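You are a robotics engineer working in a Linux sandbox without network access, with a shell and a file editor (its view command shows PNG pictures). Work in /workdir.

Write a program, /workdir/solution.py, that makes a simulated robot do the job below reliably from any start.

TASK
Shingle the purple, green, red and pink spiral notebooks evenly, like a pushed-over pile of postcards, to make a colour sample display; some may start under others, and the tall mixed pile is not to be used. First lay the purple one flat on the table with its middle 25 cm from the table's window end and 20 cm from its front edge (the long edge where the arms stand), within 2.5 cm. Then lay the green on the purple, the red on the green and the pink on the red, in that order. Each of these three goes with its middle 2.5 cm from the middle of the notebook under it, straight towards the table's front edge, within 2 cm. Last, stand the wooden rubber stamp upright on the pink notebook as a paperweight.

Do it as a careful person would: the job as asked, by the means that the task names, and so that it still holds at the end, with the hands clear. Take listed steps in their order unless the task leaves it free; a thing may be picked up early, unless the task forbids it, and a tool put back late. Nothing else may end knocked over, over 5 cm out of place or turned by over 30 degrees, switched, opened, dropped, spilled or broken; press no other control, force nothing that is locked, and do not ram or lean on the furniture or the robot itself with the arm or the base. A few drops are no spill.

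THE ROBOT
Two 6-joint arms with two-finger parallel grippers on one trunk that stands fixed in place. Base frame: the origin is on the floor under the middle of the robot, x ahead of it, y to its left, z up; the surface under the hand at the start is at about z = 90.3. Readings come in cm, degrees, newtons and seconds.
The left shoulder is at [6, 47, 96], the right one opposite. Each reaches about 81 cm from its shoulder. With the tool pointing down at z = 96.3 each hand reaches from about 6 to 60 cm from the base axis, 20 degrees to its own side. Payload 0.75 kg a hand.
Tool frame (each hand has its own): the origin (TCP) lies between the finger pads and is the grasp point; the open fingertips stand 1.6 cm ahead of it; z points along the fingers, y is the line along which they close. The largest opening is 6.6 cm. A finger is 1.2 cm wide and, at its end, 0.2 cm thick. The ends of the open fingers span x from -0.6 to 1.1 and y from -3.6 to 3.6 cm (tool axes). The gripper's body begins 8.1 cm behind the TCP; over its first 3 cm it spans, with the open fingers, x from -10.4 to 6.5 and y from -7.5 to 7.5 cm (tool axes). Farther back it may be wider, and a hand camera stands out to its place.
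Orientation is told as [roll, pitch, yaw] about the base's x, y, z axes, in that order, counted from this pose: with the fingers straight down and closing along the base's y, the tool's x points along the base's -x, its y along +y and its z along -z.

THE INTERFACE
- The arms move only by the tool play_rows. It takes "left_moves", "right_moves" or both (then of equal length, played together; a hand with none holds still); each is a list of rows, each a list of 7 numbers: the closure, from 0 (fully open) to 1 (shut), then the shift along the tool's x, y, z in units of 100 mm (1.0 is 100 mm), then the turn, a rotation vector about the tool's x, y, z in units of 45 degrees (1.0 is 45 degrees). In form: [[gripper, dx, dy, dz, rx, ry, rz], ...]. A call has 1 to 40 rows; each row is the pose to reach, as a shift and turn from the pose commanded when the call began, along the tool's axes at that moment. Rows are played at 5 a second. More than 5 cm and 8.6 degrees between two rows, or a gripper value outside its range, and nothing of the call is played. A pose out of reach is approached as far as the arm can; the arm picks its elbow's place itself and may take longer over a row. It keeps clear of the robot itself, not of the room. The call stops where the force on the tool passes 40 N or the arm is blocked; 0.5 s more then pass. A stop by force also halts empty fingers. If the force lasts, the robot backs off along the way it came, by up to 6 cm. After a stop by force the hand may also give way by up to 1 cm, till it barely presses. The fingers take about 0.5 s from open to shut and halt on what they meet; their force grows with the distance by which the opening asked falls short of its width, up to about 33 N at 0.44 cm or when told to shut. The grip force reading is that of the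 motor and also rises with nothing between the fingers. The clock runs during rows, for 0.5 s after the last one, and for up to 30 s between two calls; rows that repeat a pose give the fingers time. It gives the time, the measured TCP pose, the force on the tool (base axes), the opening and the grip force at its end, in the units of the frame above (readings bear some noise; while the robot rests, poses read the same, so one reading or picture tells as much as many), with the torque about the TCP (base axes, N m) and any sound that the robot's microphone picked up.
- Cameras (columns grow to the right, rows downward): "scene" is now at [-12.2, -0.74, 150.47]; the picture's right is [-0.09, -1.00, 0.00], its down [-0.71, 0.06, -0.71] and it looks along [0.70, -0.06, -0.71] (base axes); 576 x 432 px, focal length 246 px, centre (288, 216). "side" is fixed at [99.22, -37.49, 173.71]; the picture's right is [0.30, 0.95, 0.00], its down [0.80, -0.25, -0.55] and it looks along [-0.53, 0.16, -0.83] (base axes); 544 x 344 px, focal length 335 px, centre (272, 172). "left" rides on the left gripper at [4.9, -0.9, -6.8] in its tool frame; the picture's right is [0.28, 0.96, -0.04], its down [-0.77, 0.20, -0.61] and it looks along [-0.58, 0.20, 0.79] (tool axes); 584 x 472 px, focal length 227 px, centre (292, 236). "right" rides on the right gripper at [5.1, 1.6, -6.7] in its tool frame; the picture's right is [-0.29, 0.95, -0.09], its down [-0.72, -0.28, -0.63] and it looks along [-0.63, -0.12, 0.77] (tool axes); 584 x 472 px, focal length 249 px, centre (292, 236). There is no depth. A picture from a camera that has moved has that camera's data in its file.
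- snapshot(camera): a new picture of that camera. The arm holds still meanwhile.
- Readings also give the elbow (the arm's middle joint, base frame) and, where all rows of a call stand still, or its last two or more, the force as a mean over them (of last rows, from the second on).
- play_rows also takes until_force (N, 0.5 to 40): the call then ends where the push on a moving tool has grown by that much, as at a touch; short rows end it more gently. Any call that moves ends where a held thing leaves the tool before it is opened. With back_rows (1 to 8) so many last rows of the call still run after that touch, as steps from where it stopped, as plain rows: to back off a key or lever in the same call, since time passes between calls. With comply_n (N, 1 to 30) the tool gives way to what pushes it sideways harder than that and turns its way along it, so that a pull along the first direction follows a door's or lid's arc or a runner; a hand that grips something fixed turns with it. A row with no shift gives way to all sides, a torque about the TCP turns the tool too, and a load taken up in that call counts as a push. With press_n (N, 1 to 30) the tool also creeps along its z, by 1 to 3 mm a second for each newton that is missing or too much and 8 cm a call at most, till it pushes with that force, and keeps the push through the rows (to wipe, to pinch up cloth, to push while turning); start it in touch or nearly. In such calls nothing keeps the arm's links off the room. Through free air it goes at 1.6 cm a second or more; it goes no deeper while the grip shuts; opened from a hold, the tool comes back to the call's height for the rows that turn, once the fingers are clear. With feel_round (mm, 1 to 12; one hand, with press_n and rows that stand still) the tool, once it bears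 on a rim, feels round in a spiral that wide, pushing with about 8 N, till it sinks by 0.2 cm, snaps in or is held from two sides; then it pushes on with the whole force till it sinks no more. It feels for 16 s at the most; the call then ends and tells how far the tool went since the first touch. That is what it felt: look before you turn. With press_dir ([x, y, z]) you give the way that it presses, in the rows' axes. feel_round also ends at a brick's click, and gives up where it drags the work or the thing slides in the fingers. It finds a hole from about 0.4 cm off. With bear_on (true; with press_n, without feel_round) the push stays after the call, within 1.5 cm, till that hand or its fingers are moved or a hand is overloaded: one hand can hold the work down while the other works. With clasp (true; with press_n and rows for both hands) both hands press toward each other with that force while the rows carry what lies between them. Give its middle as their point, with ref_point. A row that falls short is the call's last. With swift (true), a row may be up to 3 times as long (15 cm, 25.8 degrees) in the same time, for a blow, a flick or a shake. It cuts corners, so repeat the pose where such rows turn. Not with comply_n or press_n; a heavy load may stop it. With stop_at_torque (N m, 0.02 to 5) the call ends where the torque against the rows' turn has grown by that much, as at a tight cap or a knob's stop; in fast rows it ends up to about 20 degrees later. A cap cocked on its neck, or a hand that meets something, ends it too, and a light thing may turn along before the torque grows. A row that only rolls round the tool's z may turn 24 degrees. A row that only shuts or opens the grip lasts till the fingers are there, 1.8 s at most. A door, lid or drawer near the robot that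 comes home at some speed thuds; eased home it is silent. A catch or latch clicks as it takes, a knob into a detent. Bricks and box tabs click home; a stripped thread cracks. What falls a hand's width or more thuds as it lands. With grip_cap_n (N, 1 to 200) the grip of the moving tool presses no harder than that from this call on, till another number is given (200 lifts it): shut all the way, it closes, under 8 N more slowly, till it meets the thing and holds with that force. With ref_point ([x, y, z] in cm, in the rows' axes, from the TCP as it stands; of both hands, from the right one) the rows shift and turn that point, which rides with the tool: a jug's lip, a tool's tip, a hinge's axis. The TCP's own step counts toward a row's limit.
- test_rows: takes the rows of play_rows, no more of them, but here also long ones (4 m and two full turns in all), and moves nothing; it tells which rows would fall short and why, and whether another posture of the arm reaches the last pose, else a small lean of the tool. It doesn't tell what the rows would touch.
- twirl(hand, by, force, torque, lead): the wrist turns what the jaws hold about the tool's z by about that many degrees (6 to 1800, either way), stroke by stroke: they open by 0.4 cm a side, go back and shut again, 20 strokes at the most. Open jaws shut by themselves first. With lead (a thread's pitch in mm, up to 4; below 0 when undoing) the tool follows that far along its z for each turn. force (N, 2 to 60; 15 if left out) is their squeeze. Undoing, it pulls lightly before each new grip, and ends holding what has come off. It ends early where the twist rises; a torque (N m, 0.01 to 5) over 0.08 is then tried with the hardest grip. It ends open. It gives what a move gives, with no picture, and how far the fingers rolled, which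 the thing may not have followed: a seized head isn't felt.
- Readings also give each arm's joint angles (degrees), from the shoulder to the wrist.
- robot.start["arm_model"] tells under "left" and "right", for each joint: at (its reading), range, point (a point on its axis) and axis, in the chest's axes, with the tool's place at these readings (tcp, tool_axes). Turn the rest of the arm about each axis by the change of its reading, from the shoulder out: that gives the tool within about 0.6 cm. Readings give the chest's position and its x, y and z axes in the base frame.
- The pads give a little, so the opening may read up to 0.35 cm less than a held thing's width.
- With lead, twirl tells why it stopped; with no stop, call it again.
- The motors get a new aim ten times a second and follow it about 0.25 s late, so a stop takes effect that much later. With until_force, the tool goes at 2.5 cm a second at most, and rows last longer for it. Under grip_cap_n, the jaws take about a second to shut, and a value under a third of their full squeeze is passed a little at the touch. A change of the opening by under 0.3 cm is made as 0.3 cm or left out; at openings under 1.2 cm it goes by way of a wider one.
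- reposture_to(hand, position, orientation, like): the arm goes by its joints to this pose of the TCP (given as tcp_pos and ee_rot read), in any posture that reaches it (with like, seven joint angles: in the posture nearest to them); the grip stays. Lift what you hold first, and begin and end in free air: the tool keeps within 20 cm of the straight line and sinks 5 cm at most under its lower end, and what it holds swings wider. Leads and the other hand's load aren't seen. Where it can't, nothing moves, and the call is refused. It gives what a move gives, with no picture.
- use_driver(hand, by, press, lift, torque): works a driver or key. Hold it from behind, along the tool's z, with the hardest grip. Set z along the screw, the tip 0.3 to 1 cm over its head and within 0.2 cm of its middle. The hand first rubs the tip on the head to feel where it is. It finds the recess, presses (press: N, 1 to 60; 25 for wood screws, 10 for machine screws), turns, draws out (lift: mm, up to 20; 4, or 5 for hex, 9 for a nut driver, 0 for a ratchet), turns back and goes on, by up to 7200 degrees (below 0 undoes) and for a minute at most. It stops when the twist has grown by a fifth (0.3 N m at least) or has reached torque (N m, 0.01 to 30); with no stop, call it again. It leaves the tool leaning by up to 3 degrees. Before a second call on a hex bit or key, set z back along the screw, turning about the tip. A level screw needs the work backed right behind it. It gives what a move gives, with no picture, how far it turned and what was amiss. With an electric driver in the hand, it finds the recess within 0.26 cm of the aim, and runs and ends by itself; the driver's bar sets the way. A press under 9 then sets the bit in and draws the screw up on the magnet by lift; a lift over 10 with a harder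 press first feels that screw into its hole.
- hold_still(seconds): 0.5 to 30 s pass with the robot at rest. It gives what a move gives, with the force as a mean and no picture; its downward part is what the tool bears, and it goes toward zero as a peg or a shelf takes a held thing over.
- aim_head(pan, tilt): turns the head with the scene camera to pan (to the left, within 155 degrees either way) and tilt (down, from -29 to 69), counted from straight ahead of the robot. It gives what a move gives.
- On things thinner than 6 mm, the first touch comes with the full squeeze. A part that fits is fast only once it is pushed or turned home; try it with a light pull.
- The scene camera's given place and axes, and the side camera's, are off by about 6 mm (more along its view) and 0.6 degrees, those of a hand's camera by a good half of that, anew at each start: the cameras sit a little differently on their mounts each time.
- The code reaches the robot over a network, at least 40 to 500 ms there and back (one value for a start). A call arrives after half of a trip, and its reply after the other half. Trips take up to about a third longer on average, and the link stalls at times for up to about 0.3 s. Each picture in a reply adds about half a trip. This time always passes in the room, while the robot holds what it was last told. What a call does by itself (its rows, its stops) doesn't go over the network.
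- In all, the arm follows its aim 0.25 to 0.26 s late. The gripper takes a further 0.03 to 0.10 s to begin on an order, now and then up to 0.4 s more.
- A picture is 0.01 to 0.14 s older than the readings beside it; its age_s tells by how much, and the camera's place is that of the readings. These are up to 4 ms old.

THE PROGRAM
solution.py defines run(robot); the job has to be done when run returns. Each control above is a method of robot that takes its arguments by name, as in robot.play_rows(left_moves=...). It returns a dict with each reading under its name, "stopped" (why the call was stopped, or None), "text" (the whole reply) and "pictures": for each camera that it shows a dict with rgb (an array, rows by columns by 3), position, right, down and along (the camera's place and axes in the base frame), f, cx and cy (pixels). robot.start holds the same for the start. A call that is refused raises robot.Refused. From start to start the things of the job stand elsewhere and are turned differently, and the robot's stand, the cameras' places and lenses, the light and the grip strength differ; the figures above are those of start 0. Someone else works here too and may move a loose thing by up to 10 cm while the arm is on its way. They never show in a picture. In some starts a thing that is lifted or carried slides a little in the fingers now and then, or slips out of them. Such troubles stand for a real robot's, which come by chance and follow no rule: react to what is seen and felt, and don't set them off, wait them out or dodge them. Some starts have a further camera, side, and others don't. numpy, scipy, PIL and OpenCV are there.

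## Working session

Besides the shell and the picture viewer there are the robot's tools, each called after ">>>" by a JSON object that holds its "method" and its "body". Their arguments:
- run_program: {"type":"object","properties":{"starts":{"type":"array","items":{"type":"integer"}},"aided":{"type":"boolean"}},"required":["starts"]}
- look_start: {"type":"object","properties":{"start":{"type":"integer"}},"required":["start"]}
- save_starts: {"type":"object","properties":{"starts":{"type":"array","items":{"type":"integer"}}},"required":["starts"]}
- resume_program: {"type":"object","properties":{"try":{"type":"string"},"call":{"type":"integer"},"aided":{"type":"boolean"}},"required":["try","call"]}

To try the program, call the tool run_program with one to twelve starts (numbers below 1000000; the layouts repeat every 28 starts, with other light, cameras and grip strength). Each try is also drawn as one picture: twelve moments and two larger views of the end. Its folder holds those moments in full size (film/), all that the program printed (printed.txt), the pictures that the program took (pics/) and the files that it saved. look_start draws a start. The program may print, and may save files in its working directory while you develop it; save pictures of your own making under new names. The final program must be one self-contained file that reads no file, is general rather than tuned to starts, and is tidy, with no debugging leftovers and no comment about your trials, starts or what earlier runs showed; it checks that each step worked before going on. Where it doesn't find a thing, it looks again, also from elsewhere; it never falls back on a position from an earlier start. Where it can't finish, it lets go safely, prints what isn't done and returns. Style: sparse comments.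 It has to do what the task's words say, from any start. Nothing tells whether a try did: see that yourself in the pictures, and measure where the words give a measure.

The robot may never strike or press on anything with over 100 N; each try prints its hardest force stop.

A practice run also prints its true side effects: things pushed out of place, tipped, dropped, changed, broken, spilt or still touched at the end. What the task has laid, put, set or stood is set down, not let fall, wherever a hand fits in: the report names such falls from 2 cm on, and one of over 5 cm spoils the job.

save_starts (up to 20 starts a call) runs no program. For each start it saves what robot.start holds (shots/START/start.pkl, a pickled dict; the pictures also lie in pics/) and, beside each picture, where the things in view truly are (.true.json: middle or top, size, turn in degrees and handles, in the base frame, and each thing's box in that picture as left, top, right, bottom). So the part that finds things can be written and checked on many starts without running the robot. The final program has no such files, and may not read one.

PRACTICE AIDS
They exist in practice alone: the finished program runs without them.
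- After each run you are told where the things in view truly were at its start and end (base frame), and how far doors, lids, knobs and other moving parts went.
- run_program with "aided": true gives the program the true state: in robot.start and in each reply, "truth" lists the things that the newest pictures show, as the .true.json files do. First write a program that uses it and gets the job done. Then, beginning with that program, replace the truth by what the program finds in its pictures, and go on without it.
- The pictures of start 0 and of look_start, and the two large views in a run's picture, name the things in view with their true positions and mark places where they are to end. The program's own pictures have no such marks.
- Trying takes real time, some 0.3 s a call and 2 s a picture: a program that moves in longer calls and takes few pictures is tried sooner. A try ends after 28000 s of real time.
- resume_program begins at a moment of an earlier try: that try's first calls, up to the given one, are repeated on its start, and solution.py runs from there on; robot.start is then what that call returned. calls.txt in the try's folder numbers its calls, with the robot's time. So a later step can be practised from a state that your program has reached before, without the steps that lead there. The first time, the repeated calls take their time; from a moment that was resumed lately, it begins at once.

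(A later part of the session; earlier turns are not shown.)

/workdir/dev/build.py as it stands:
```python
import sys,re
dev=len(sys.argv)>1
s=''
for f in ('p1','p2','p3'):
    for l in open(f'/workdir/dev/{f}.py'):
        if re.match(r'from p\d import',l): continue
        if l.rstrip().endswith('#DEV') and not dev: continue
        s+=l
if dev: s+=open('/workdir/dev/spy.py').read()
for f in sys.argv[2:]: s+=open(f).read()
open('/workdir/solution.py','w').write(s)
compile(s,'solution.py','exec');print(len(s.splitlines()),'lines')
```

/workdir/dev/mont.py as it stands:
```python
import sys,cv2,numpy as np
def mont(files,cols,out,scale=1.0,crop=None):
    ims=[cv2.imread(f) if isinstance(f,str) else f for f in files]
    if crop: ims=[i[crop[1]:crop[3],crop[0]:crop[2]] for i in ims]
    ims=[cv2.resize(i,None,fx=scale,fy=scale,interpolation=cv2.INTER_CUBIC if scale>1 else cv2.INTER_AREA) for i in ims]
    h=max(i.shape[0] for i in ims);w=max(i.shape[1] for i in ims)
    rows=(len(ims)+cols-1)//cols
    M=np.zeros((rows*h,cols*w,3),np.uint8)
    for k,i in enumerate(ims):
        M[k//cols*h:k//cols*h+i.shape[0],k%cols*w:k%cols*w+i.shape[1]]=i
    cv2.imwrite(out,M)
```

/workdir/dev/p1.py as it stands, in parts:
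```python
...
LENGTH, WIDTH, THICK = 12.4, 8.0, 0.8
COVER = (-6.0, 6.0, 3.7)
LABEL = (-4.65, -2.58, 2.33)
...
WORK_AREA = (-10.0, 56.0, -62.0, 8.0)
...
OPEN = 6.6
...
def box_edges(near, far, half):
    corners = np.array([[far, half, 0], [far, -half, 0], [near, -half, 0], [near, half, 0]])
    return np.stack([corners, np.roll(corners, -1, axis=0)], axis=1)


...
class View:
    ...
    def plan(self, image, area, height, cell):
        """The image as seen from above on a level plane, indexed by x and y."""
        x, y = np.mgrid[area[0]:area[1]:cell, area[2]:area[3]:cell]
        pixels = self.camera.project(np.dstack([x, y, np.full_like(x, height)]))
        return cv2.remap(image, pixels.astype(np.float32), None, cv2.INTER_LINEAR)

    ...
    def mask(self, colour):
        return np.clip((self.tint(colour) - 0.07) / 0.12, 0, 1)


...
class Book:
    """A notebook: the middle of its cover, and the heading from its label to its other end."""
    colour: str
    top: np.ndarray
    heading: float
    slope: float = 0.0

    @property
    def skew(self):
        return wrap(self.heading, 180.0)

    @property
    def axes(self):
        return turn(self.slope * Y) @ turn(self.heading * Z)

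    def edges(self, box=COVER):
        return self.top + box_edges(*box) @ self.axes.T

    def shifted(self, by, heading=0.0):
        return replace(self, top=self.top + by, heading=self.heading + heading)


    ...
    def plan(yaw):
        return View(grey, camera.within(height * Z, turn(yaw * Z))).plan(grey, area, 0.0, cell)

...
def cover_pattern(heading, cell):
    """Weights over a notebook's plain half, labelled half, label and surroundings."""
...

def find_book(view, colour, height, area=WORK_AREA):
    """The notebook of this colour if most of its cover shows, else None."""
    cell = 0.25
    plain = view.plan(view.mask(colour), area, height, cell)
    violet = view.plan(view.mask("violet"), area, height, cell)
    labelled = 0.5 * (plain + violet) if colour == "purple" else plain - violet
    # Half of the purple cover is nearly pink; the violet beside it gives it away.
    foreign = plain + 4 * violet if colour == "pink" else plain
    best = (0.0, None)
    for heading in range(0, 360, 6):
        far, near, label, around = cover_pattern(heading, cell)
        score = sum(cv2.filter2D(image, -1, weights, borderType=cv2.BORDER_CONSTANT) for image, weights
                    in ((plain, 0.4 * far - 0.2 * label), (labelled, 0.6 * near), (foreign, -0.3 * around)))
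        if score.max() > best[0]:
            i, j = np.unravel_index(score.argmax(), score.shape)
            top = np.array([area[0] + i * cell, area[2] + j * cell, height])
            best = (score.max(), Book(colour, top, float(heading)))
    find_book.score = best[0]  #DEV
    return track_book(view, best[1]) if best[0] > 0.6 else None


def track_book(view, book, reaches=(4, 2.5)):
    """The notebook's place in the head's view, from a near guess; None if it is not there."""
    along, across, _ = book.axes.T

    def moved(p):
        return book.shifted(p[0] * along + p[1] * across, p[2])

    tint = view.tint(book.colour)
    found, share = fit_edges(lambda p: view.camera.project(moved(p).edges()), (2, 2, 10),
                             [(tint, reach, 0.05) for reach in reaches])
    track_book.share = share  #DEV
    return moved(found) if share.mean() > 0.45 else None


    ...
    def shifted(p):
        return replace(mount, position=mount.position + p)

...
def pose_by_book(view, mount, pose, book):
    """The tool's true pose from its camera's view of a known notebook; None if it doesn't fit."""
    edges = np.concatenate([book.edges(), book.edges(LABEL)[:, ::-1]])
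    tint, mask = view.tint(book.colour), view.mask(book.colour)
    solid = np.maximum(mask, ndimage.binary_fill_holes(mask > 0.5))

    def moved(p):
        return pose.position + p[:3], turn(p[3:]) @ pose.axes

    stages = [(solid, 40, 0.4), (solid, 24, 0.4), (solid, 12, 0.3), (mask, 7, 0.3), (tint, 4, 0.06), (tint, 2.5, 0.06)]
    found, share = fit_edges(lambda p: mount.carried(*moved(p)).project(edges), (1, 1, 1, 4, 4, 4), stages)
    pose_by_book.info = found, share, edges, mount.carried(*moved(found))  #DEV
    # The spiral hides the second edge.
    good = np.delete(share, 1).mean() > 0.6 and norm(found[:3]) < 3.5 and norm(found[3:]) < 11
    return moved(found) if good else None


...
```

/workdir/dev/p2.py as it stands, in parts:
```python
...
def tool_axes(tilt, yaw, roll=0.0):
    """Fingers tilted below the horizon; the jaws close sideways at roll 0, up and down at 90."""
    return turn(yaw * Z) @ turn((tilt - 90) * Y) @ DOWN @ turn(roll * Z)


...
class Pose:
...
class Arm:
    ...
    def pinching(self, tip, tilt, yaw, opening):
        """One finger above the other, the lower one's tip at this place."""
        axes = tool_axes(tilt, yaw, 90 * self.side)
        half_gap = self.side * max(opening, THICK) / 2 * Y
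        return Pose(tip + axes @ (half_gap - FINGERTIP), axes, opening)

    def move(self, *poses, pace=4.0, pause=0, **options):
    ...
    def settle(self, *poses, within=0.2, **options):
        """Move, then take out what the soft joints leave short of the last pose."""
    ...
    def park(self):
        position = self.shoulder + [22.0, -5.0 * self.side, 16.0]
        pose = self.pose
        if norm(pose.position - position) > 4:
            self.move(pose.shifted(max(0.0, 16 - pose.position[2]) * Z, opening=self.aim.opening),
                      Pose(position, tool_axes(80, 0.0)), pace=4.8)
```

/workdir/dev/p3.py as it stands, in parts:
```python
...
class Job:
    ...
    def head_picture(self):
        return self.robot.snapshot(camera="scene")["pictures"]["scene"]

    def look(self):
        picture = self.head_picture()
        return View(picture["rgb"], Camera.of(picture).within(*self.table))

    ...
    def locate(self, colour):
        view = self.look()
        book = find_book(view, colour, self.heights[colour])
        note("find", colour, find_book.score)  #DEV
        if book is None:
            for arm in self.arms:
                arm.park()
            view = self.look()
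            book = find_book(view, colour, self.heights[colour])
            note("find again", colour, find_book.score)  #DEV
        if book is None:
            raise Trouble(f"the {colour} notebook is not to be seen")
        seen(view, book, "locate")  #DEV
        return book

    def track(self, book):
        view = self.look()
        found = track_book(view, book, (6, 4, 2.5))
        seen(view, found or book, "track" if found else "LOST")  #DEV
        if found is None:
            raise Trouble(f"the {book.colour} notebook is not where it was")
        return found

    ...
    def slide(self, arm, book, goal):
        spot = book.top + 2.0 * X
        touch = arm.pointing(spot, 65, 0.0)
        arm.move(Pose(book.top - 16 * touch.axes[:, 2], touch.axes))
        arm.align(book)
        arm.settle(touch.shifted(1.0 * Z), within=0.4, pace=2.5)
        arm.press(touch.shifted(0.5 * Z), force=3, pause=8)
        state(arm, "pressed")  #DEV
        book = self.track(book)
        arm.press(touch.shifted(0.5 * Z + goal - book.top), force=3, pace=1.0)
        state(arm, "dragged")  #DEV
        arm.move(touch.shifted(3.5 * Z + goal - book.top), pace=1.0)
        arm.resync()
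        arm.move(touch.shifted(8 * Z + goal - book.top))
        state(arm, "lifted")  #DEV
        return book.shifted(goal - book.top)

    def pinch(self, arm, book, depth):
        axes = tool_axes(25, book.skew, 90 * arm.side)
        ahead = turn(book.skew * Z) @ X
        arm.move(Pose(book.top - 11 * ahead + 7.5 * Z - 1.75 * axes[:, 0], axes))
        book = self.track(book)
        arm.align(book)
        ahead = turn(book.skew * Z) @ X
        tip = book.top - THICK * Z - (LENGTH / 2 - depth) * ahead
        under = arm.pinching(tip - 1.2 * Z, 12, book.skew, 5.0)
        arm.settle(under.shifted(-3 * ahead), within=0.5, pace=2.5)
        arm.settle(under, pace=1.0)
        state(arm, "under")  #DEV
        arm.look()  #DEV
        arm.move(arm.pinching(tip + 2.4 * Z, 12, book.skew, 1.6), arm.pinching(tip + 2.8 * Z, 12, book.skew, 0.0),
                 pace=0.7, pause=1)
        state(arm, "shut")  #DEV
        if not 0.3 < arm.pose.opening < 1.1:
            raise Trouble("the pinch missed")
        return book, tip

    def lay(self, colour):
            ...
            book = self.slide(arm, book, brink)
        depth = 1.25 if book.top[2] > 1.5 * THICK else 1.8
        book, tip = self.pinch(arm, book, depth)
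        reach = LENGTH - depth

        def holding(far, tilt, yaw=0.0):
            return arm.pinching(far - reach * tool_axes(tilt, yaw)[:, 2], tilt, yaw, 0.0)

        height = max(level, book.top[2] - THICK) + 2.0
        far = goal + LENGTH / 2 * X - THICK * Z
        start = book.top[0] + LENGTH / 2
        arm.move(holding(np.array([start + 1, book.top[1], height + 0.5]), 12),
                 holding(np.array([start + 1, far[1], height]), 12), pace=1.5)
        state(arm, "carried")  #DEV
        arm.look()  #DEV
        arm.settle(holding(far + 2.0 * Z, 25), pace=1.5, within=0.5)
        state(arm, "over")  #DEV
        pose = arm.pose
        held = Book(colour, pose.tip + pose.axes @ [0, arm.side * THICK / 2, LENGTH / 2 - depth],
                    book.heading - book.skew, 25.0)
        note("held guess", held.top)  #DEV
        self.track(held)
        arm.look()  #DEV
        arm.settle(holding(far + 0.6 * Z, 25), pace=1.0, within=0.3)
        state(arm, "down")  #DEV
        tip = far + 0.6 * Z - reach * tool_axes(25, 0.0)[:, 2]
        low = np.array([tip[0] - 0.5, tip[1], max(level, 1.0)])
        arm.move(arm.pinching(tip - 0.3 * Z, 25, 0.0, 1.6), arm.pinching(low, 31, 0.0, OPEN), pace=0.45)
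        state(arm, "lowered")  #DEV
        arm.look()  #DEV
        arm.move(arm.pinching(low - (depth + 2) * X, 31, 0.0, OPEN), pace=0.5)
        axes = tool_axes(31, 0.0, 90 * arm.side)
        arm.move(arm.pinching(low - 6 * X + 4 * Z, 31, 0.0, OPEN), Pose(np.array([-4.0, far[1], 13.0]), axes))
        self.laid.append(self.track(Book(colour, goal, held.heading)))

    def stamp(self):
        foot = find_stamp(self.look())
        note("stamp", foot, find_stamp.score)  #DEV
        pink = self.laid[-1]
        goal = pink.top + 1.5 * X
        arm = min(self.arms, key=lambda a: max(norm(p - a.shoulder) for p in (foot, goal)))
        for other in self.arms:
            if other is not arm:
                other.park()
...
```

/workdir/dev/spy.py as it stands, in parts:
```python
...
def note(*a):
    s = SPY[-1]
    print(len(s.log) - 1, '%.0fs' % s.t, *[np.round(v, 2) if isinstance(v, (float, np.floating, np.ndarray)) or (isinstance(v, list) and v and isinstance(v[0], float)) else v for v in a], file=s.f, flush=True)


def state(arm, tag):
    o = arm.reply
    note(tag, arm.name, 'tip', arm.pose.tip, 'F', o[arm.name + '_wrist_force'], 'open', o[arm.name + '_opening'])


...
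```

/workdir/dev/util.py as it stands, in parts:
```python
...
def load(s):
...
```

View /tmp/a.png

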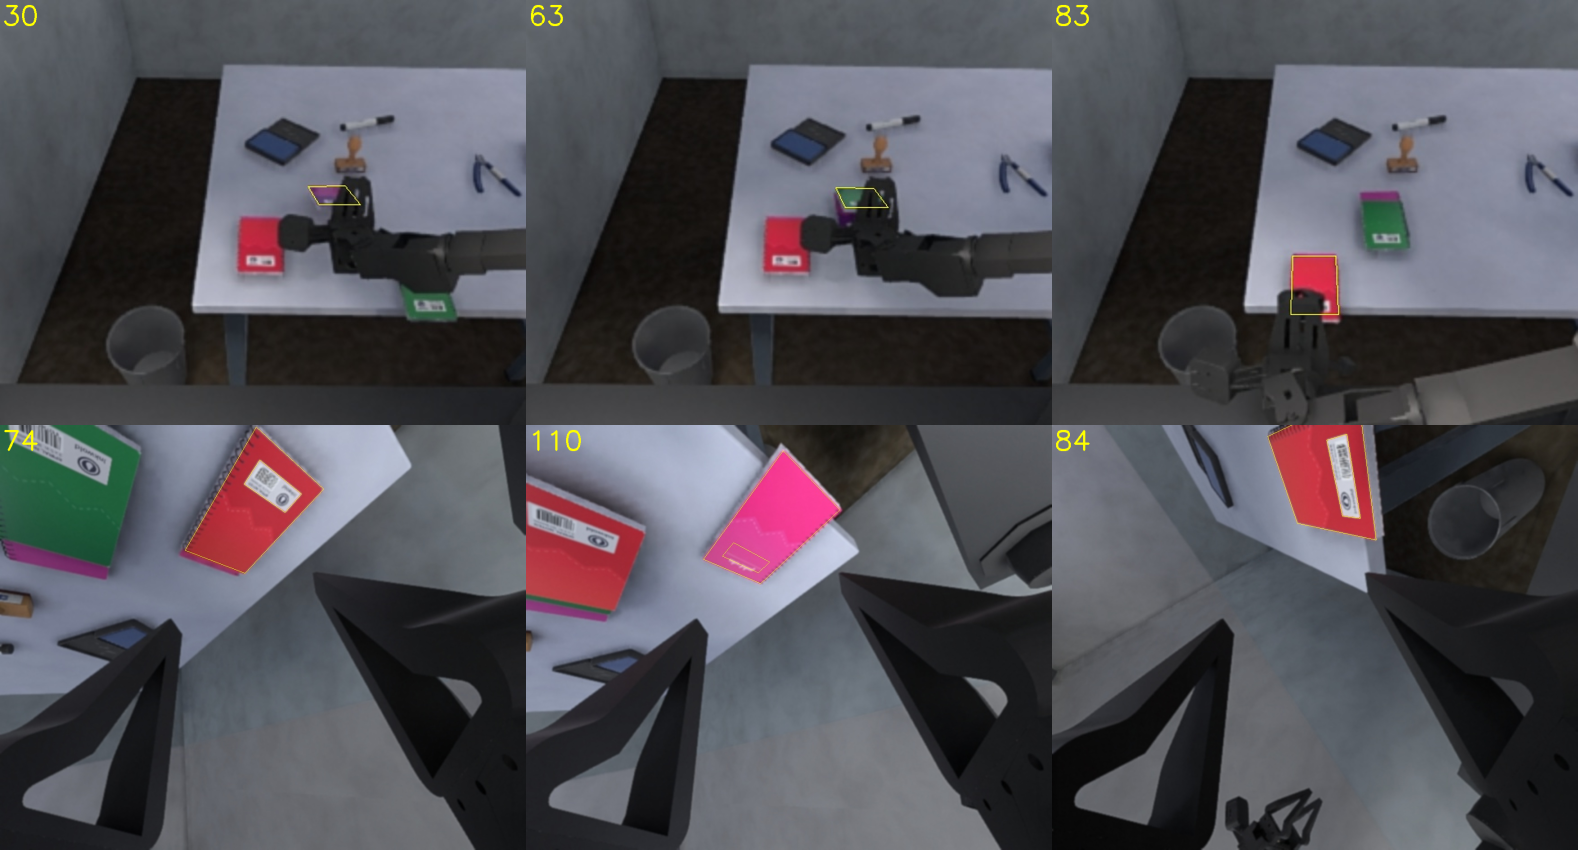

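```bash
cd /workdir/dev; python3 - <<'E'
s=open('p1.py').read()
s=s.replace('''    heading: float
    slope: float = 0.0
''','''    heading: float
    labelled: bool
    slope: float = 0.0
''')
s=s.replace('''    def edges(self, box=COVER):
        return self.top + box_edges(*box) @ self.axes.T
''','''    def edges(self):
        boxes = [box_edges(*COVER)] + [box_edges(*LABEL)[:, ::-1]] * self.labelled
        return self.top + np.concatenate(boxes) @ self.axes.T
''')
a=s.index('def find_book'); b=s.index('def track_book')
s=s[:a]+'''def find_book(view, colour, height, area=WORK_AREA):
    """The notebook of this colour if most of its cover shows, else None."""
    cell = 0.25
    own = view.plan(view.mask(colour), area, height, cell)
    violet = view.plan(view.mask("violet"), area, height, cell)
    # The purple cover is half violet and half nearly pink.
    near_half = 0.5 * (own + violet) if colour == "purple" else own - violet
    foreign = own + 4 * violet if colour == "pink" else own

    def mean(image, weights):
        return cv2.filter2D(image, -1, weights, borderType=cv2.BORDER_CONSTANT)

    best, book = 0.6, None
    find_book.score = 0  #DEV
    for heading in range(0, 360, 6):
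        far, near, label, around = cover_pattern(heading, cell)
        blank = 1 - mean(own, label)
        score = (0.4 * mean(own, far) + 0.6 * mean(near_half, near)) * (0.9 + 0.1 * blank) - 0.3 * mean(foreign, around)
        i, j = np.unravel_index(score.argmax(), score.shape)
        find_book.score = max(find_book.score, score[i, j])  #DEV
        if score[i, j] > best:
            top = np.array([area[0] + i * cell, area[2] + j * cell, height])
            best, book = score[i, j], Book(colour, top, float(heading), bool(blank[i, j] > 0.35))
            find_book.blank = blank[i, j]  #DEV
    return book and track_book(view, book)


'''+s[b:]
s=s.replace('''    edges = np.concatenate([book.edges(), book.edges(LABEL)[:, ::-1]])
''','''    edges = book.edges()
''')
s=s.replace('''    # The spiral hides the second edge.
    good = np.delete(share, 1).mean() > 0.6''','''    # The spiral may hide one edge.
    good = np.sort(share)[1:].mean() > 0.65''')
open('p1.py','w').write(s)

s=open('p3.py').read()
s=s.replace('''        arm.move(touch.shifted(8 * Z + goal - book.top))
        state(arm, "lifted")  #DEV
        return book.shifted(goal - book.top)
''','''        arm.move(Pose(goal - 14 * touch.axes[:, 2], touch.axes))
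        return self.track(book.shifted(goal - book.top))
''')
s=s.replace('''7.5 * Z - 1.75 * axes[:, 0], axes))
        book = self.track(book)
''','''7.5 * Z - 0.7 * axes[:, 0], axes))
        self.track(book)
''')
a=s.index('        height = max(level'); b=s.index('    def stamp(')
s=s[:a]+'''        height = max(level, book.top[2] - THICK) + 2.0
        near = goal - LENGTH / 2 * X - THICK * Z
        far = near + LENGTH * np.cos(np.radians(25)) * X
        start = book.top[0] + LENGTH / 2
        arm.move(holding(np.array([start + 1, book.top[1], height + 0.5]), 12),
                 holding(np.array([start + 1, far[1], height]), 12), pace=1.5)
        state(arm, "carried")  #DEV
        arm.look()  #DEV
        self.look()  #DEV
        arm.settle(holding(far + 2.0 * Z, 25), pace=1.5, within=0.5)
        state(arm, "over")  #DEV
        arm.look()  #DEV
        arm.settle(holding(far + 0.6 * Z, 25), pace=1.0, within=0.3)
        state(arm, "down")  #DEV

        def bearing(height, tilt, opening):
            edge = np.append(near[:2], height)
            return arm.pinching(edge + depth * tool_axes(tilt, 0.0)[:, 2], tilt, 0.0, opening)

        high, low = level + 0.3 + LENGTH * np.sin(np.radians(25)), max(level - 0.3, 0.6 + 0.7 * depth)
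        lowered = bearing(low, 45, OPEN)
        arm.move(bearing(high, 25, 1.6), lowered, pace=0.35)
        state(arm, "lowered")  #DEV
        arm.look()  #DEV
        arm.move(lowered.shifted(-(depth + 1.5) * X), pace=0.5)
        arm.move(lowered.shifted(-6 * X + 4 * Z))
        arm.park()
        self.laid.append(self.track(replace(book, top=goal, heading=book.heading - book.skew)))

'''+s[b:]
s=s.replace('note("find", colour, find_book.score)','note("find", colour, find_book.score, find_book.blank)')
open('p3.py','w').write(s)
E
python3 build.py dev
```

```text
766 lines
```

>>> {"method": "run_program", "body": {"starts": [1,2,3,4], "aided": true}}

```text
start 1: the program ran to its end; ended at 246 s after 181 calls; force stops 0; side effects: none; picture: runs/008_start1/film.png
truly, at the start (base frame, cm): spiral notebook middle [38.4, -21.7, 91.6], turned -88.0 degrees; packing table window end top [54.0, -8.1, 90.5], turned -88.0 degrees; spiral notebook middle [39.9, -21.7, 90.8], turned -88.0 degrees; spiral notebook middle [37.6, 5.3, 91.6], turned -88.0 degrees; spiral notebook middle [39.1, 5.7, 90.8], turned -88.0 degrees; rubber stamp middle [58.8, -10.6, 94.4], turned -28.0 degrees; notebook cover middle [38.4, -21.6, 92.0], turned to -0.0 degrees (shut 0.0, open 185.0); notebook cover middle [37.6, 5.4, 92.0], turned to -0.0 degrees (shut 0.0, open 185.0); notebook cover middle [39.9, -21.5, 91.2], turned to -0.0 degrees (shut 0.0, open 185.0); notebook cover middle [39.1, 5.5, 91.2], turned to -0.0 degrees (shut 0.0, open 185.0); tape end middle [38.6, -55.0, 101.0], its own corners [[34.2, -53.9, 99.3], [34.3, -56.3, 99.3], [43.0, -56.1, 103.0], [42.9, -53.7, 103.0]], 100% lying open; tape reel middle [44.0, -54.9, 97.8], turned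 to 0.1 degrees (shut 0.0, open 360.0); tape dispenser middle [42.0, -54.9, 95.1], turned -89.0 degrees; wire nippers middle [64.9, -40.1, 91.0], turned -119.0 degrees; nipper handle middle [61.8, -42.8, 91.0], turned to -0.0 degrees (shut 0.0, open 16.0)
truly, at the end (base frame, cm): spiral notebook middle [46.5, -9.1, 90.8], turned -86.0 degrees; packing table window end top [54.0, -8.1, 90.5], turned -88.0 degrees; spiral notebook middle [44.2, -9.9, 91.6], turned -87.0 degrees; spiral notebook middle [41.9, -9.7, 92.4], turned -86.0 degrees; spiral notebook middle [39.3, -9.4, 93.2], turned -85.0 degrees; rubber stamp middle [58.7, -10.7, 94.4], turned -29.0 degrees; tape end middle [38.6, -55.0, 101.0], its own corners [[34.2, -53.9, 99.3], [34.3, -56.3, 99.3], [43.0, -56.1, 103.0], [42.9, -53.7, 103.0]], 100% lying open; tape reel middle [44.0, -54.9, 97.8], turned to 0.1 degrees (shut 0.0, open 360.0); tape dispenser middle [42.0, -54.9, 95.1], turned -89.0 degrees; nipper handle middle [61.8, -42.8, 91.0], turned to -0.0 degrees (shut 0.0, open 16.0); notebook cover middle [39.3, -9.6, 93.6], turned to -0.0 degrees (shut 0.0, open 185.0); notebook cover middle [41.9, -9.6, 92.8], turned to -0.0 degrees (shut 0.0, open 185.0); wire nippers middle [64.9, -40.1, 91.0], turned -119.0 degrees; notebook cover middle [44.2, -9.7, 92.0], turned to -0.0 degrees (shut 0.0, open 185.0); notebook cover middle [65.1, -57.1, 95.2], turned to -0.0 degrees (shut 0.0, open 185.0); spiral notebook middle [65.1, -57.0, 94.8], turned -82.0 degrees
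truly, parts that move: notebook cover turns from 0 (shut) to 185 (open) degrees: -0 at the start, -0 to -0 on the way, -0 at the end; notebook cover turns from 0 (shut) to 185 (open) degrees: -0 at the start, -0 to -0 on the way, -0 at the end; notebook cover turns from 0 (shut) to 185 (open) degrees: -0 at the start, -0 to -0 on the way, -0 at the end; notebook cover turns from 0 (shut) to 185 (open) degrees: -0 at the start, -0 to -0 on the way, -0 at the end; tape reel turns from 0 (shut) to 360 (open) degrees: 0.1 at the start, 0.1 to 0.1 on the way, 0.1 at the end; nipper handle turns from 0 (shut) to 16 (open) degrees: -0 at the start, -0 to -0 on the way, -0 at the end; notebook cover turns from 0 (shut) to 185 (open) degrees: -0 at the start, -0 to -0 on the way, -0 at the end; notebook cover turns from 0 (shut) to 185 (open) degrees: -0 at the start, -0 to -0 on the way, -0 at the end

start 2: the program ran to its end; ended at 87 s after 57 calls; force stops 0; side effects: none; picture: runs/008_start2/film.png
truly, at the start (base frame, cm): spiral notebook middle [34.7, -21.6, 91.6], turned -92.0 degrees; packing table window end top [51.1, -9.0, 90.4], turned -92.0 degrees; spiral notebook middle [36.2, -21.7, 90.8], turned -92.0 degrees; spiral notebook middle [35.7, 5.4, 91.6], turned -92.0 degrees; spiral notebook middle [37.2, 5.7, 90.8], turned -92.0 degrees; rubber stamp middle [60.8, -31.5, 94.3], turned -70.0 degrees; notebook cover middle [34.7, -21.4, 92.0], turned to -0.0 degrees (shut 0.0, open 185.0); notebook cover middle [36.2, -21.5, 91.2], turned to -0.0 degrees (shut 0.0, open 185.0); notebook cover middle [35.7, 5.6, 92.0], turned to -0.0 degrees (shut 0.0, open 185.0); notebook cover middle [37.2, 5.5, 91.2], turned to -0.0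 degrees (shut 0.0, open 185.0); tape end middle [32.7, -54.8, 101.0], its own corners [[28.4, -53.4, 99.3], [28.3, -55.8, 99.3], [37.0, -56.2, 103.0], [37.1, -53.8, 103.0]], 100% lying open; tape reel middle [38.1, -55.0, 97.8], turned to 0.1 degrees (shut 0.0, open 360.0); nipper handle middle [53.3, -44.0, 90.9], turned to -0.0 degrees (shut 0.0, open 16.0); wire nippers middle [56.9, -42.0, 90.9], turned -132.0 degrees; tape dispenser middle [36.1, -54.9, 95.0], turned -92.0 degrees; spiral notebook middle [59.0, -58.5, 94.8], turned -86.0 degrees
truly, at the end (base frame, cm): spiral notebook middle [44.1, -7.7, 90.8], turned -90.0 degrees; packing table window end top [51.1, -9.0, 90.4], turned -92.0 degrees; spiral notebook middle [24.8, -21.3, 90.8], turned -93.0 degrees; spiral notebook middle [35.7, 5.4, 91.6], turned -92.0 degrees; spiral notebook middle [37.2, 5.7, 90.8], turned -92.0 degrees; rubber stamp middle [60.8, -31.5, 94.3], turned -70.0 degrees; notebook cover middle [24.8, -21.1, 91.2], turned to -0.0 degrees (shut 0.0, open 185.0); notebook cover middle [44.1, -7.5, 91.2], turned to -0.0 degrees (shut 0.0, open 185.0); notebook cover middle [35.7, 5.6, 92.0], turned to -0.0 degrees (shut 0.0, open 185.0); notebook cover middle [37.2, 5.5, 91.2], turned to -0.0 degrees (shut 0.0, open 185.0); tape end middle [32.7, -54.8, 101.0], its own corners [[28.4, -53.4, 99.3], [28.3, -55.8, 99.3], [37.0, -56.2, 103.0], [37.1, -53.8, 103.0]], 100% lying open; tape dispenser middle [36.1, -54.9, 95.0], turned -92.0 degrees; tape reel middle [38.1, -55.0, 97.8], turned to 0.1 degrees (shut 0.0, open 360.0)
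truly, parts that move: notebook cover turns from 0 (shut) to 185 (open) degrees: -0 at the start, -0 to -0 on the way, -0 at the end; notebook cover turns from 0 (shut) to 185 (open) degrees: -0 at the start, -0 to -0 on the way, -0 at the end; notebook cover turns from 0 (shut) to 185 (open) degrees: -0 at the start, -0 to -0 on the way, -0 at the end; notebook cover turns from 0 (shut) to 185 (open) degrees: -0 at the start, -0 to -0 on the way, -0 at the end; tape reel turns from 0 (shut) to 360 (open) degrees: 0.1 at the start, 0.1 to 0.1 on the way, 0.1 at the end; nipper handle turns from 0 (shut) to 16 (open) degrees: -0 at the start, -0 to -0 on the way, -0 at the end; notebook cover turns from 0 (shut) to 185 (open) degrees: -0 at the start, -0 to -0 on the way, -0 at the end; notebook cover turns from 0 (shut) to 185 (open) degrees: -0 at the start, -0 to -0 on the way, -0 at the end
the green notebook is not where it was

start 3: the program ran to its end; ended at 129 s after 88 calls; force stops 0; side effects: none; picture: runs/008_start3/film.png
truly, at the start (base frame, cm): spiral notebook middle [35.1, -28.2, 90.9], turned -92.0 degrees; packing table window end top [51.6, -15.7, 89.7], turned -92.0 degrees; spiral notebook middle [36.6, -28.2, 90.1], turned -92.0 degrees; spiral notebook middle [36.2, -1.2, 90.9], turned -92.0 degrees; spiral notebook middle [37.7, -0.9, 90.1], turned -92.0 degrees; rubber stamp middle [56.4, -21.2, 93.6], turned -64.0 degrees; notebook cover middle [35.1, -28.0, 91.3], turned to -0.0 degrees (shut 0.0, open 185.0); notebook cover middle [36.6, -28.1, 90.5], turned to -0.0 degrees (shut 0.0, open 185.0); tape end middle [33.1, -61.4, 100.3], its own corners [[28.8, -60.0, 98.6], [28.7, -62.4, 98.6], [37.3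, -62.8, 102.3], [37.4, -60.4, 102.3]], 100% lying open; tape reel middle [38.5, -61.6, 97.1], turned to 0.1 degrees (shut 0.0, open 360.0); tape dispenser middle [36.5, -61.5, 94.3], turned -93.0 degrees; notebook cover middle [36.2, -1.0, 91.3], turned to -0.0 degrees (shut 0.0, open 185.0); notebook cover middle [37.7, -1.1, 90.5], turned to -0.0 degrees (shut 0.0, open 185.0); wire nippers middle [55.7, -52.2, 90.2], turned -110.0 degrees; nipper handle middle [53.1, -55.4, 90.2], turned to -0.0 degrees (shut 0.0, open 16.0)
truly, at the end (base frame, cm): spiral notebook middle [44.0, -15.7, 90.1], turned -90.0 degrees; packing table window end top [51.6, -15.7, 89.7], turned -92.0 degrees; spiral notebook middle [42.0, -16.2, 90.9], turned -89.0 degrees; spiral notebook middle [28.0, -1.8, 90.9], turned -93.0 degrees; spiral notebook middle [30.0, -1.2, 90.1], turned -92.0 degrees; rubber stamp middle [56.4, -21.2, 93.6], turned -64.0 degrees; notebook cover middle [28.0, -1.7, 91.3], turned to -0.0 degrees (shut 0.0, open 185.0); notebook cover middle [30.0, -1.4, 90.5], turned to -0.0 degrees (shut 0.0, open 185.0); notebook cover middle [42.0, -16.0, 91.3], turned to -0.0 degrees (shut 0.0, open 185.0); notebook cover middle [44.0, -15.5, 90.5], turned to -0.0 degrees (shut 0.0, open 185.0)
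truly, parts that move: notebook cover turns from 0 (shut) to 185 (open) degrees: -0 at the start, -0 to -0 on the way, -0 at the end; notebook cover turns from 0 (shut) to 185 (open) degrees: -0 at the start, -0 to -0 on the way, -0 at the end; tape reel turns from 0 (shut) to 360 (open) degrees: 0.1 at the start, 0.1 to 0.1 on the way, 0.1 at the end; notebook cover turns from 0 (shut) to 185 (open) degrees: -0 at the start, -0 to -0 on the way, -0 at the end; notebook cover turns from 0 (shut) to 185 (open) degrees: -0 at the start, -0 to -0 on the way, -0 at the end; nipper handle turns from 0 (shut) to 16 (open) degrees: -0 at the start, -0 to -0 on the way, -0 at the end; notebook cover turns from 0 (shut) to 185 (open) degrees: -0 at the start, -0 to -0 on the way, -0 at the end; notebook cover turns from 0 (shut) to 185 (open) degrees: -0 at the start, -0 to -0 on the way, -0 at the end
the red notebook is not where it was

start 4: the program ran to its end; ended at 266 s after 176 calls; force stops 0; side effects: none; picture: runs/008_start4/film.png
truly, at the start (base frame, cm): spiral notebook middle [41.2, -25.7, 92.0], turned -94.0 degrees; packing table window end top [58.2, -13.8, 90.9], turned -94.0 degrees; spiral notebook middle [42.7, -25.8, 91.2], turned -94.0 degrees; spiral notebook middle [43.2, 1.2, 92.0], turned -94.0 degrees; spiral notebook middle [44.8, 1.4, 91.2], turned -94.0 degrees; rubber stamp middle [67.7, -21.7, 94.8], turned -32.0 degrees; notebook cover middle [41.2, -25.6, 92.4], turned to -0.0 degrees (shut 0.0, open 185.0); notebook cover middle [42.7, -25.7, 91.6], turned to -0.0 degrees (shut 0.0, open 185.0); notebook cover middle [43.3, 1.4, 92.4], turned to -0.0 degrees (shut 0.0, open 185.0); notebook cover middle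 [44.8, 1.2, 91.6], turned to -0.0 degrees (shut 0.0, open 185.0); tape reel middle [43.4, -59.3, 98.2], turned to 0.1 degrees (shut 0.0, open 360.0); tape dispenser middle [41.4, -59.1, 95.5], turned -95.0 degrees
truly, at the end (base frame, cm): spiral notebook middle [50.5, -12.7, 91.2], turned -92.0 degrees; packing table window end top [58.2, -13.8, 90.9], turned -94.0 degrees; spiral notebook middle [48.7, -12.8, 92.0], turned -92.0 degrees; spiral notebook middle [46.9, -12.8, 92.8], turned -93.0 degrees; spiral notebook middle [45.2, -12.3, 93.6], turned -90.0 degrees; rubber stamp middle [46.3, -12.5, 98.0], turned -12.0 degrees; tape reel middle [43.4, -59.3, 98.2], turned to 0.1 degrees (shut 0.0, open 360.0); tape dispenser middle [41.4, -59.1, 95.5], turned -95.0 degrees; notebook cover middle [45.2, -12.5, 94.0], turned to -0.0 degrees (shut 0.0, open 185.0); notebook cover middle [46.9, -12.6, 93.2], turned to -0.0 degrees (shut 0.0, open 185.0); wire nippers middle [62.3, -52.5, 91.4], turned -77.0 degrees; notebook cover middle [48.7, -12.6, 92.4], turned to -0.0 degrees (shut 0.0, open 185.0); nipper handle middle [61.9, -56.7, 91.4], turned to -0.0 degrees (shut 0.0, open 16.0); notebook cover middle [50.5, -12.5, 91.6], turned to -0.0 degrees (shut 0.0, open 185.0)
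truly, parts that move: notebook cover turns from 0 (shut) to 185 (open) degrees: -0 at the start, -0 to -0 on the way, -0 at the end; notebook cover turns from 0 (shut) to 185 (open) degrees: -0 at the start, -0 to -0 on the way, -0 at the end; notebook cover turns from 0 (shut) to 185 (open) degrees: -0 at the start, -0 to -0 on the way, -0 at the end; notebook cover turns from 0 (shut) to 185 (open) degrees: -0 at the start, -0 to -0 on the way, -0 at the end; tape reel turns from 0 (shut) to 360 (open) degrees: 0.1 at the start, 0.1 to 0.1 on the way, 0.1 at the end; nipper handle turns from 0 (shut) to 16 (open) degrees: -0 at the start, -0 to -0 on the way, -0 at the end; notebook cover turns from 0 (shut) to 185 (open) degrees: -0 at the start, -0 to -0 on the way, -0 at the end; notebook cover turns from 0 (shut) to 185 (open) degrees: -0 at the start, -0 to -0 on the way, -0 at the end
```

```bash
cd /workdir/runs; tail -n 7 008_start2/notes.txt; echo; tail -n 7 008_start3/notes.txt; echo; tail -n 13 008_start1/notes.txt; echo; tail -n 14 008_start4/notes.txt; grep -h -E "STOPPED|SOUND|mount" 008*/notes.txt; cd ../dev; python3 - <<'E'
import pickle,glob
for r in ('008_start1','008_start4'):
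    log=pickle.load(open(f'../runs/{r}/log.pkl','rb'))
    print([(i,k['camera']) for i,(n,k,o) in enumerate(log) if n=='snapshot'][-10:])
E
```

```text
50 78s dragged right tip [  5.89 -37.26   0.98] F [13.2  8.2 10.5] open 0.0
53 82s    truth s[  2.2 -38.3   0.4] y-1 t0
53 82s track green [  2.02 -38.32   0.8 ] -0.59 [0.05 1.   1.   1.   1.   1.   1.   1.  ] err [-0.15 -0.05  0.  ] 0.29
55 85s track green [  2.01 -38.27   0.8 ] -0.73 [0.   0.8  0.95 1.   1.   1.   1.   1.  ] err [-0.16 -0.01  0.  ] 0.15
56 85s align right green [ 4.2  -1.43 -0.33 -1.32 12.34  2.27] [0.95 0.6  0.   0.15 1.   0.   0.   0.  ]
56 85s TROUBLE the green notebook is not where it was
57 85s cpu 5.51

81 118s track red [ 11.91 -11.12   1.6 ] 360.09 [0.  0.7 1.  1.  1.  1.  1.  1. ] err [-0.11  0.02  0.1 ] -0.24
82 122s dragged right tip [  5.72 -11.56   1.52] F [ 9.5 12.7  8.8] open 0.0
85 125s    truth s[  3.9 -12.1   1.2] y-1 t0 s[  5.8 -11.4   0.4] y0 t0
85 125s track red [  3.75 -12.     1.6 ] 361.31 [0.05 0.75 1.   1.   1.   1.   1.   1.  ] err [-0.1   0.07 -0.  ] 1.97
87 128s LOST red [  3.75 -12.     1.6 ] 361.31 [0.5  0.25 0.   0.35 0.45 0.   0.   1.  ] err [-0.1   0.07 -0.  ] 1.97
87 128s TROUBLE the red notebook is not where it was
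88 128s cpu 6.75

148 203s    truth s[ 13.3 -25.9   2.7] y3 t0
152 211s    truth s[ 37.6 -74.2   4.3] y6 t0
152 211s track pink [ 13.35 -25.9    3.2 ] 183.03 [1. 1. 1. 1.] err [ 0.08 -0.03  0.1 ] -0.27
153 211s stamp [ 32. -28.   0.] 1.0
153 211s tilt 60 right 57.6
155 214s    truth s[ 20.5 -25.8   0.3] y2 t0
155 214s align right pink [ 0.55 -0.1  -0.83 -2.1   0.31 -1.32] [1. 1. 1. 1.]
155 214s   bias [-0.69  1.31 -0.51] [-1.65 -1.85  0.87] [ 46.9  -6.3   0.  102.5   1.   56.4  -0.5]
167 226s stamp shut right tip [ 32.69 -27.39   3.99] F [-3.6 -2.3 -8. ] open 0.0
168 226s    truth r[ 32.9 -27.1   4. ] y59 t9
174 235s stamp over right tip [ 15.62 -25.12   9.31] F [-12.7 -10.2  -5.1] open 0.0
176 238s stamp down right tip [ 15.82 -25.04   8.1 ] F [1.1 1.4 6.3] open 0.0
181 245s cpu 8.74

150 228s track pink [ 15.37 -25.15   3.2 ] 187.2 [1.   1.   1.   0.85] err [ 0.45 -0.69  0.1 ] 2.95
151 228s    truth s[ 18.5 -24.7   1.1] y2 t0
151 228s stamp [ 39.25 -32.5    0.  ] 1.0
151 228s tilt 45 right 58.05
153 231s align right pink [ 0.61 -0.34 -0.53  0.68 -0.16  6.85] [1. 1. 1. 1.]
153 231s   bias [ 2.2  -0.55 -1.41] [-2.47 -0.55  5.14] [ 40.8 -15.8   0.  121.2   3.8  27.8  -2.1]
156 235s    truth s[ 37.6 -74.2   4.3] y6 t0
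165 246s stamp shut right tip [ 40.41 -31.9    3.68] F [7.9 4.8 0.4] open 2.16
169 254s stamp over right tip [ 17.8  -24.03   9.4 ] F [13.3 14.4  1.7] open 2.16
170 254s    truth r[ 15.7 -24.6   9.7] y81 t1
171 258s stamp down right tip [ 17.92 -24.22   8.64] F [6.  5.1 5. ] open 2.16
172 258s    truth r[ 15.8 -24.7   8.9] y81 t2
176 266s    truth r[ 16.  -24.6   7.1] y82 t0
176 266s cpu 8.81
8 13s mount right [ 0.18 -0.45 -0.29] [0.33 1.   1.   1.   1.   1.  ]
8 13s mount right [ 0.38 -0.14  0.08] [1.   1.   0.58 1.   1.   1.  ]
8 11s mount right [-0.22 -0.41  0.34] [1.   1.   0.67 1.   1.   1.  ]
8 12s mount right [0.11 0.04 0.23] [1. 1. 1. 1. 1. 1.]
[(152, 'scene'), (153, 'scene'), (155, 'right'), (158, 'right'), (160, 'right'), (166, 'right'), (168, 'right'), (175, 'right'), (177, 'right'), (181, 'scene')]
[(150, 'scene'), (151, 'scene'), (153, 'right'), (156, 'right'), (158, 'right'), (164, 'right'), (166, 'right'), (170, 'right'), (172, 'right'), (176, 'scene')]
```

```bash
cd /workdir/dev; cat > dv.py <<'E'
import sys,glob,cv2,pickle,numpy as np
from mont import mont
# dv.py cols scale run:start n n n run:start n ... (drawn picture if there is one); scene pictures are cropped
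ims=[]
for a in sys.argv[3:]:
    if ':' in a:
        r,s=a.split(':');run=f'/workdir/runs/{int(r):03d}_start{s}';log=pickle.load(open(run+'/log.pkl','rb'));continue
    n=int(a)
    (c,p),=list(log[n][2]['pictures'].items())[:1]
    im=cv2.imread(f'{run}/d{n:03d}.jpg') if glob.glob(f'{run}/d{n:03d}.jpg') else cv2.resize(cv2.imdecode(p['rgb'],1)[...,::-1],None,fx=2,fy=2)
    if c=='scene': im=cv2.resize(im[160:632,290:874],None,fx=2,fy=2,interpolation=cv2.INTER_CUBIC)
    cv2.putText(im,f'{s}:{n}',(5,55),0,2,(0,255,255),4);ims.append(im)
mont(ims,int(sys.argv[1]),'/tmp/a.png',float(sys.argv[2]))
E
python3 dv.py 4 0.36 8:2 56 8:3 87 8:4 150 153 156 158 164 172 8:1 158 160 166 168; grep -E "bias|pressed" ../runs/008_start4/notes.txt | cut -c1-120
```

```text
8 12s   bias [ 1.65 -0.6  -1.38] [-2.18  0.79  2.55] [ 30.1 -18.3   0.  111.6  -1.   61.4   2.8]
11 19s pressed right tip [ 14.54 -38.48   1.54] F [ 2.1 -0.1 10. ] open 0.0
19 29s   bias [ 1.75 -0.79 -0.9 ] [-3.63 -1.19  0.18] [ 99.4 -10.1   0.  134.6 -62.4  87.7  41.8]
43 65s   bias [ 1.45 -0.63 -1.37] [-2.35  0.38  3.33] [ 40.1 -33.6   0.  123.6   0.1  63.2   6.9]
45 71s pressed right tip [  6.25 -39.05   0.75] F [-1.3 -2.   8.8] open 0.0
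53 80s   bias [ 1.83 -0.95 -0.82] [-3.32 -0.79  1.26] [ 98.8  -9.4   0.  135.6 -62.6  86.8  43.2]
77 118s   bias [ 1.59 -0.25 -1.21] [-1.88 -0.1   2.17] [54.  18.1  0.  69.1 -0.8 66.7  6.4]
80 124s pressed right tip [ 14.63 -10.94   1.63] F [1.4 3.1 7.9] open 0.0
88 134s   bias [ 1.66 -0.86 -0.88] [-3.1  -0.73  1.69] [ 92.3  33.6   0.   70.7 -64.7  89.4  19.6]
115 176s   bias [ 1.22 -0.15 -1.43] [-1.64 -0.56  1.  ] [60.1  8.9  0.  83.4 -1.3 61.6  6.9]
118 182s pressed right tip [  6.74 -11.58   0.66] F [ 5.8  8.6 11. ] open 0.0
126 191s   bias [ 1.59 -0.22 -0.88] [-3.17 -0.21 -1.7 ] [ 91.5  35.2   0.   68.7 -63.9  90.5  19.6]
153 231s   bias [ 2.2  -0.55 -1.41] [-2.47 -0.55  5.14] [ 40.8 -15.8   0.  121.2   3.8  27.8  -2.1]
```

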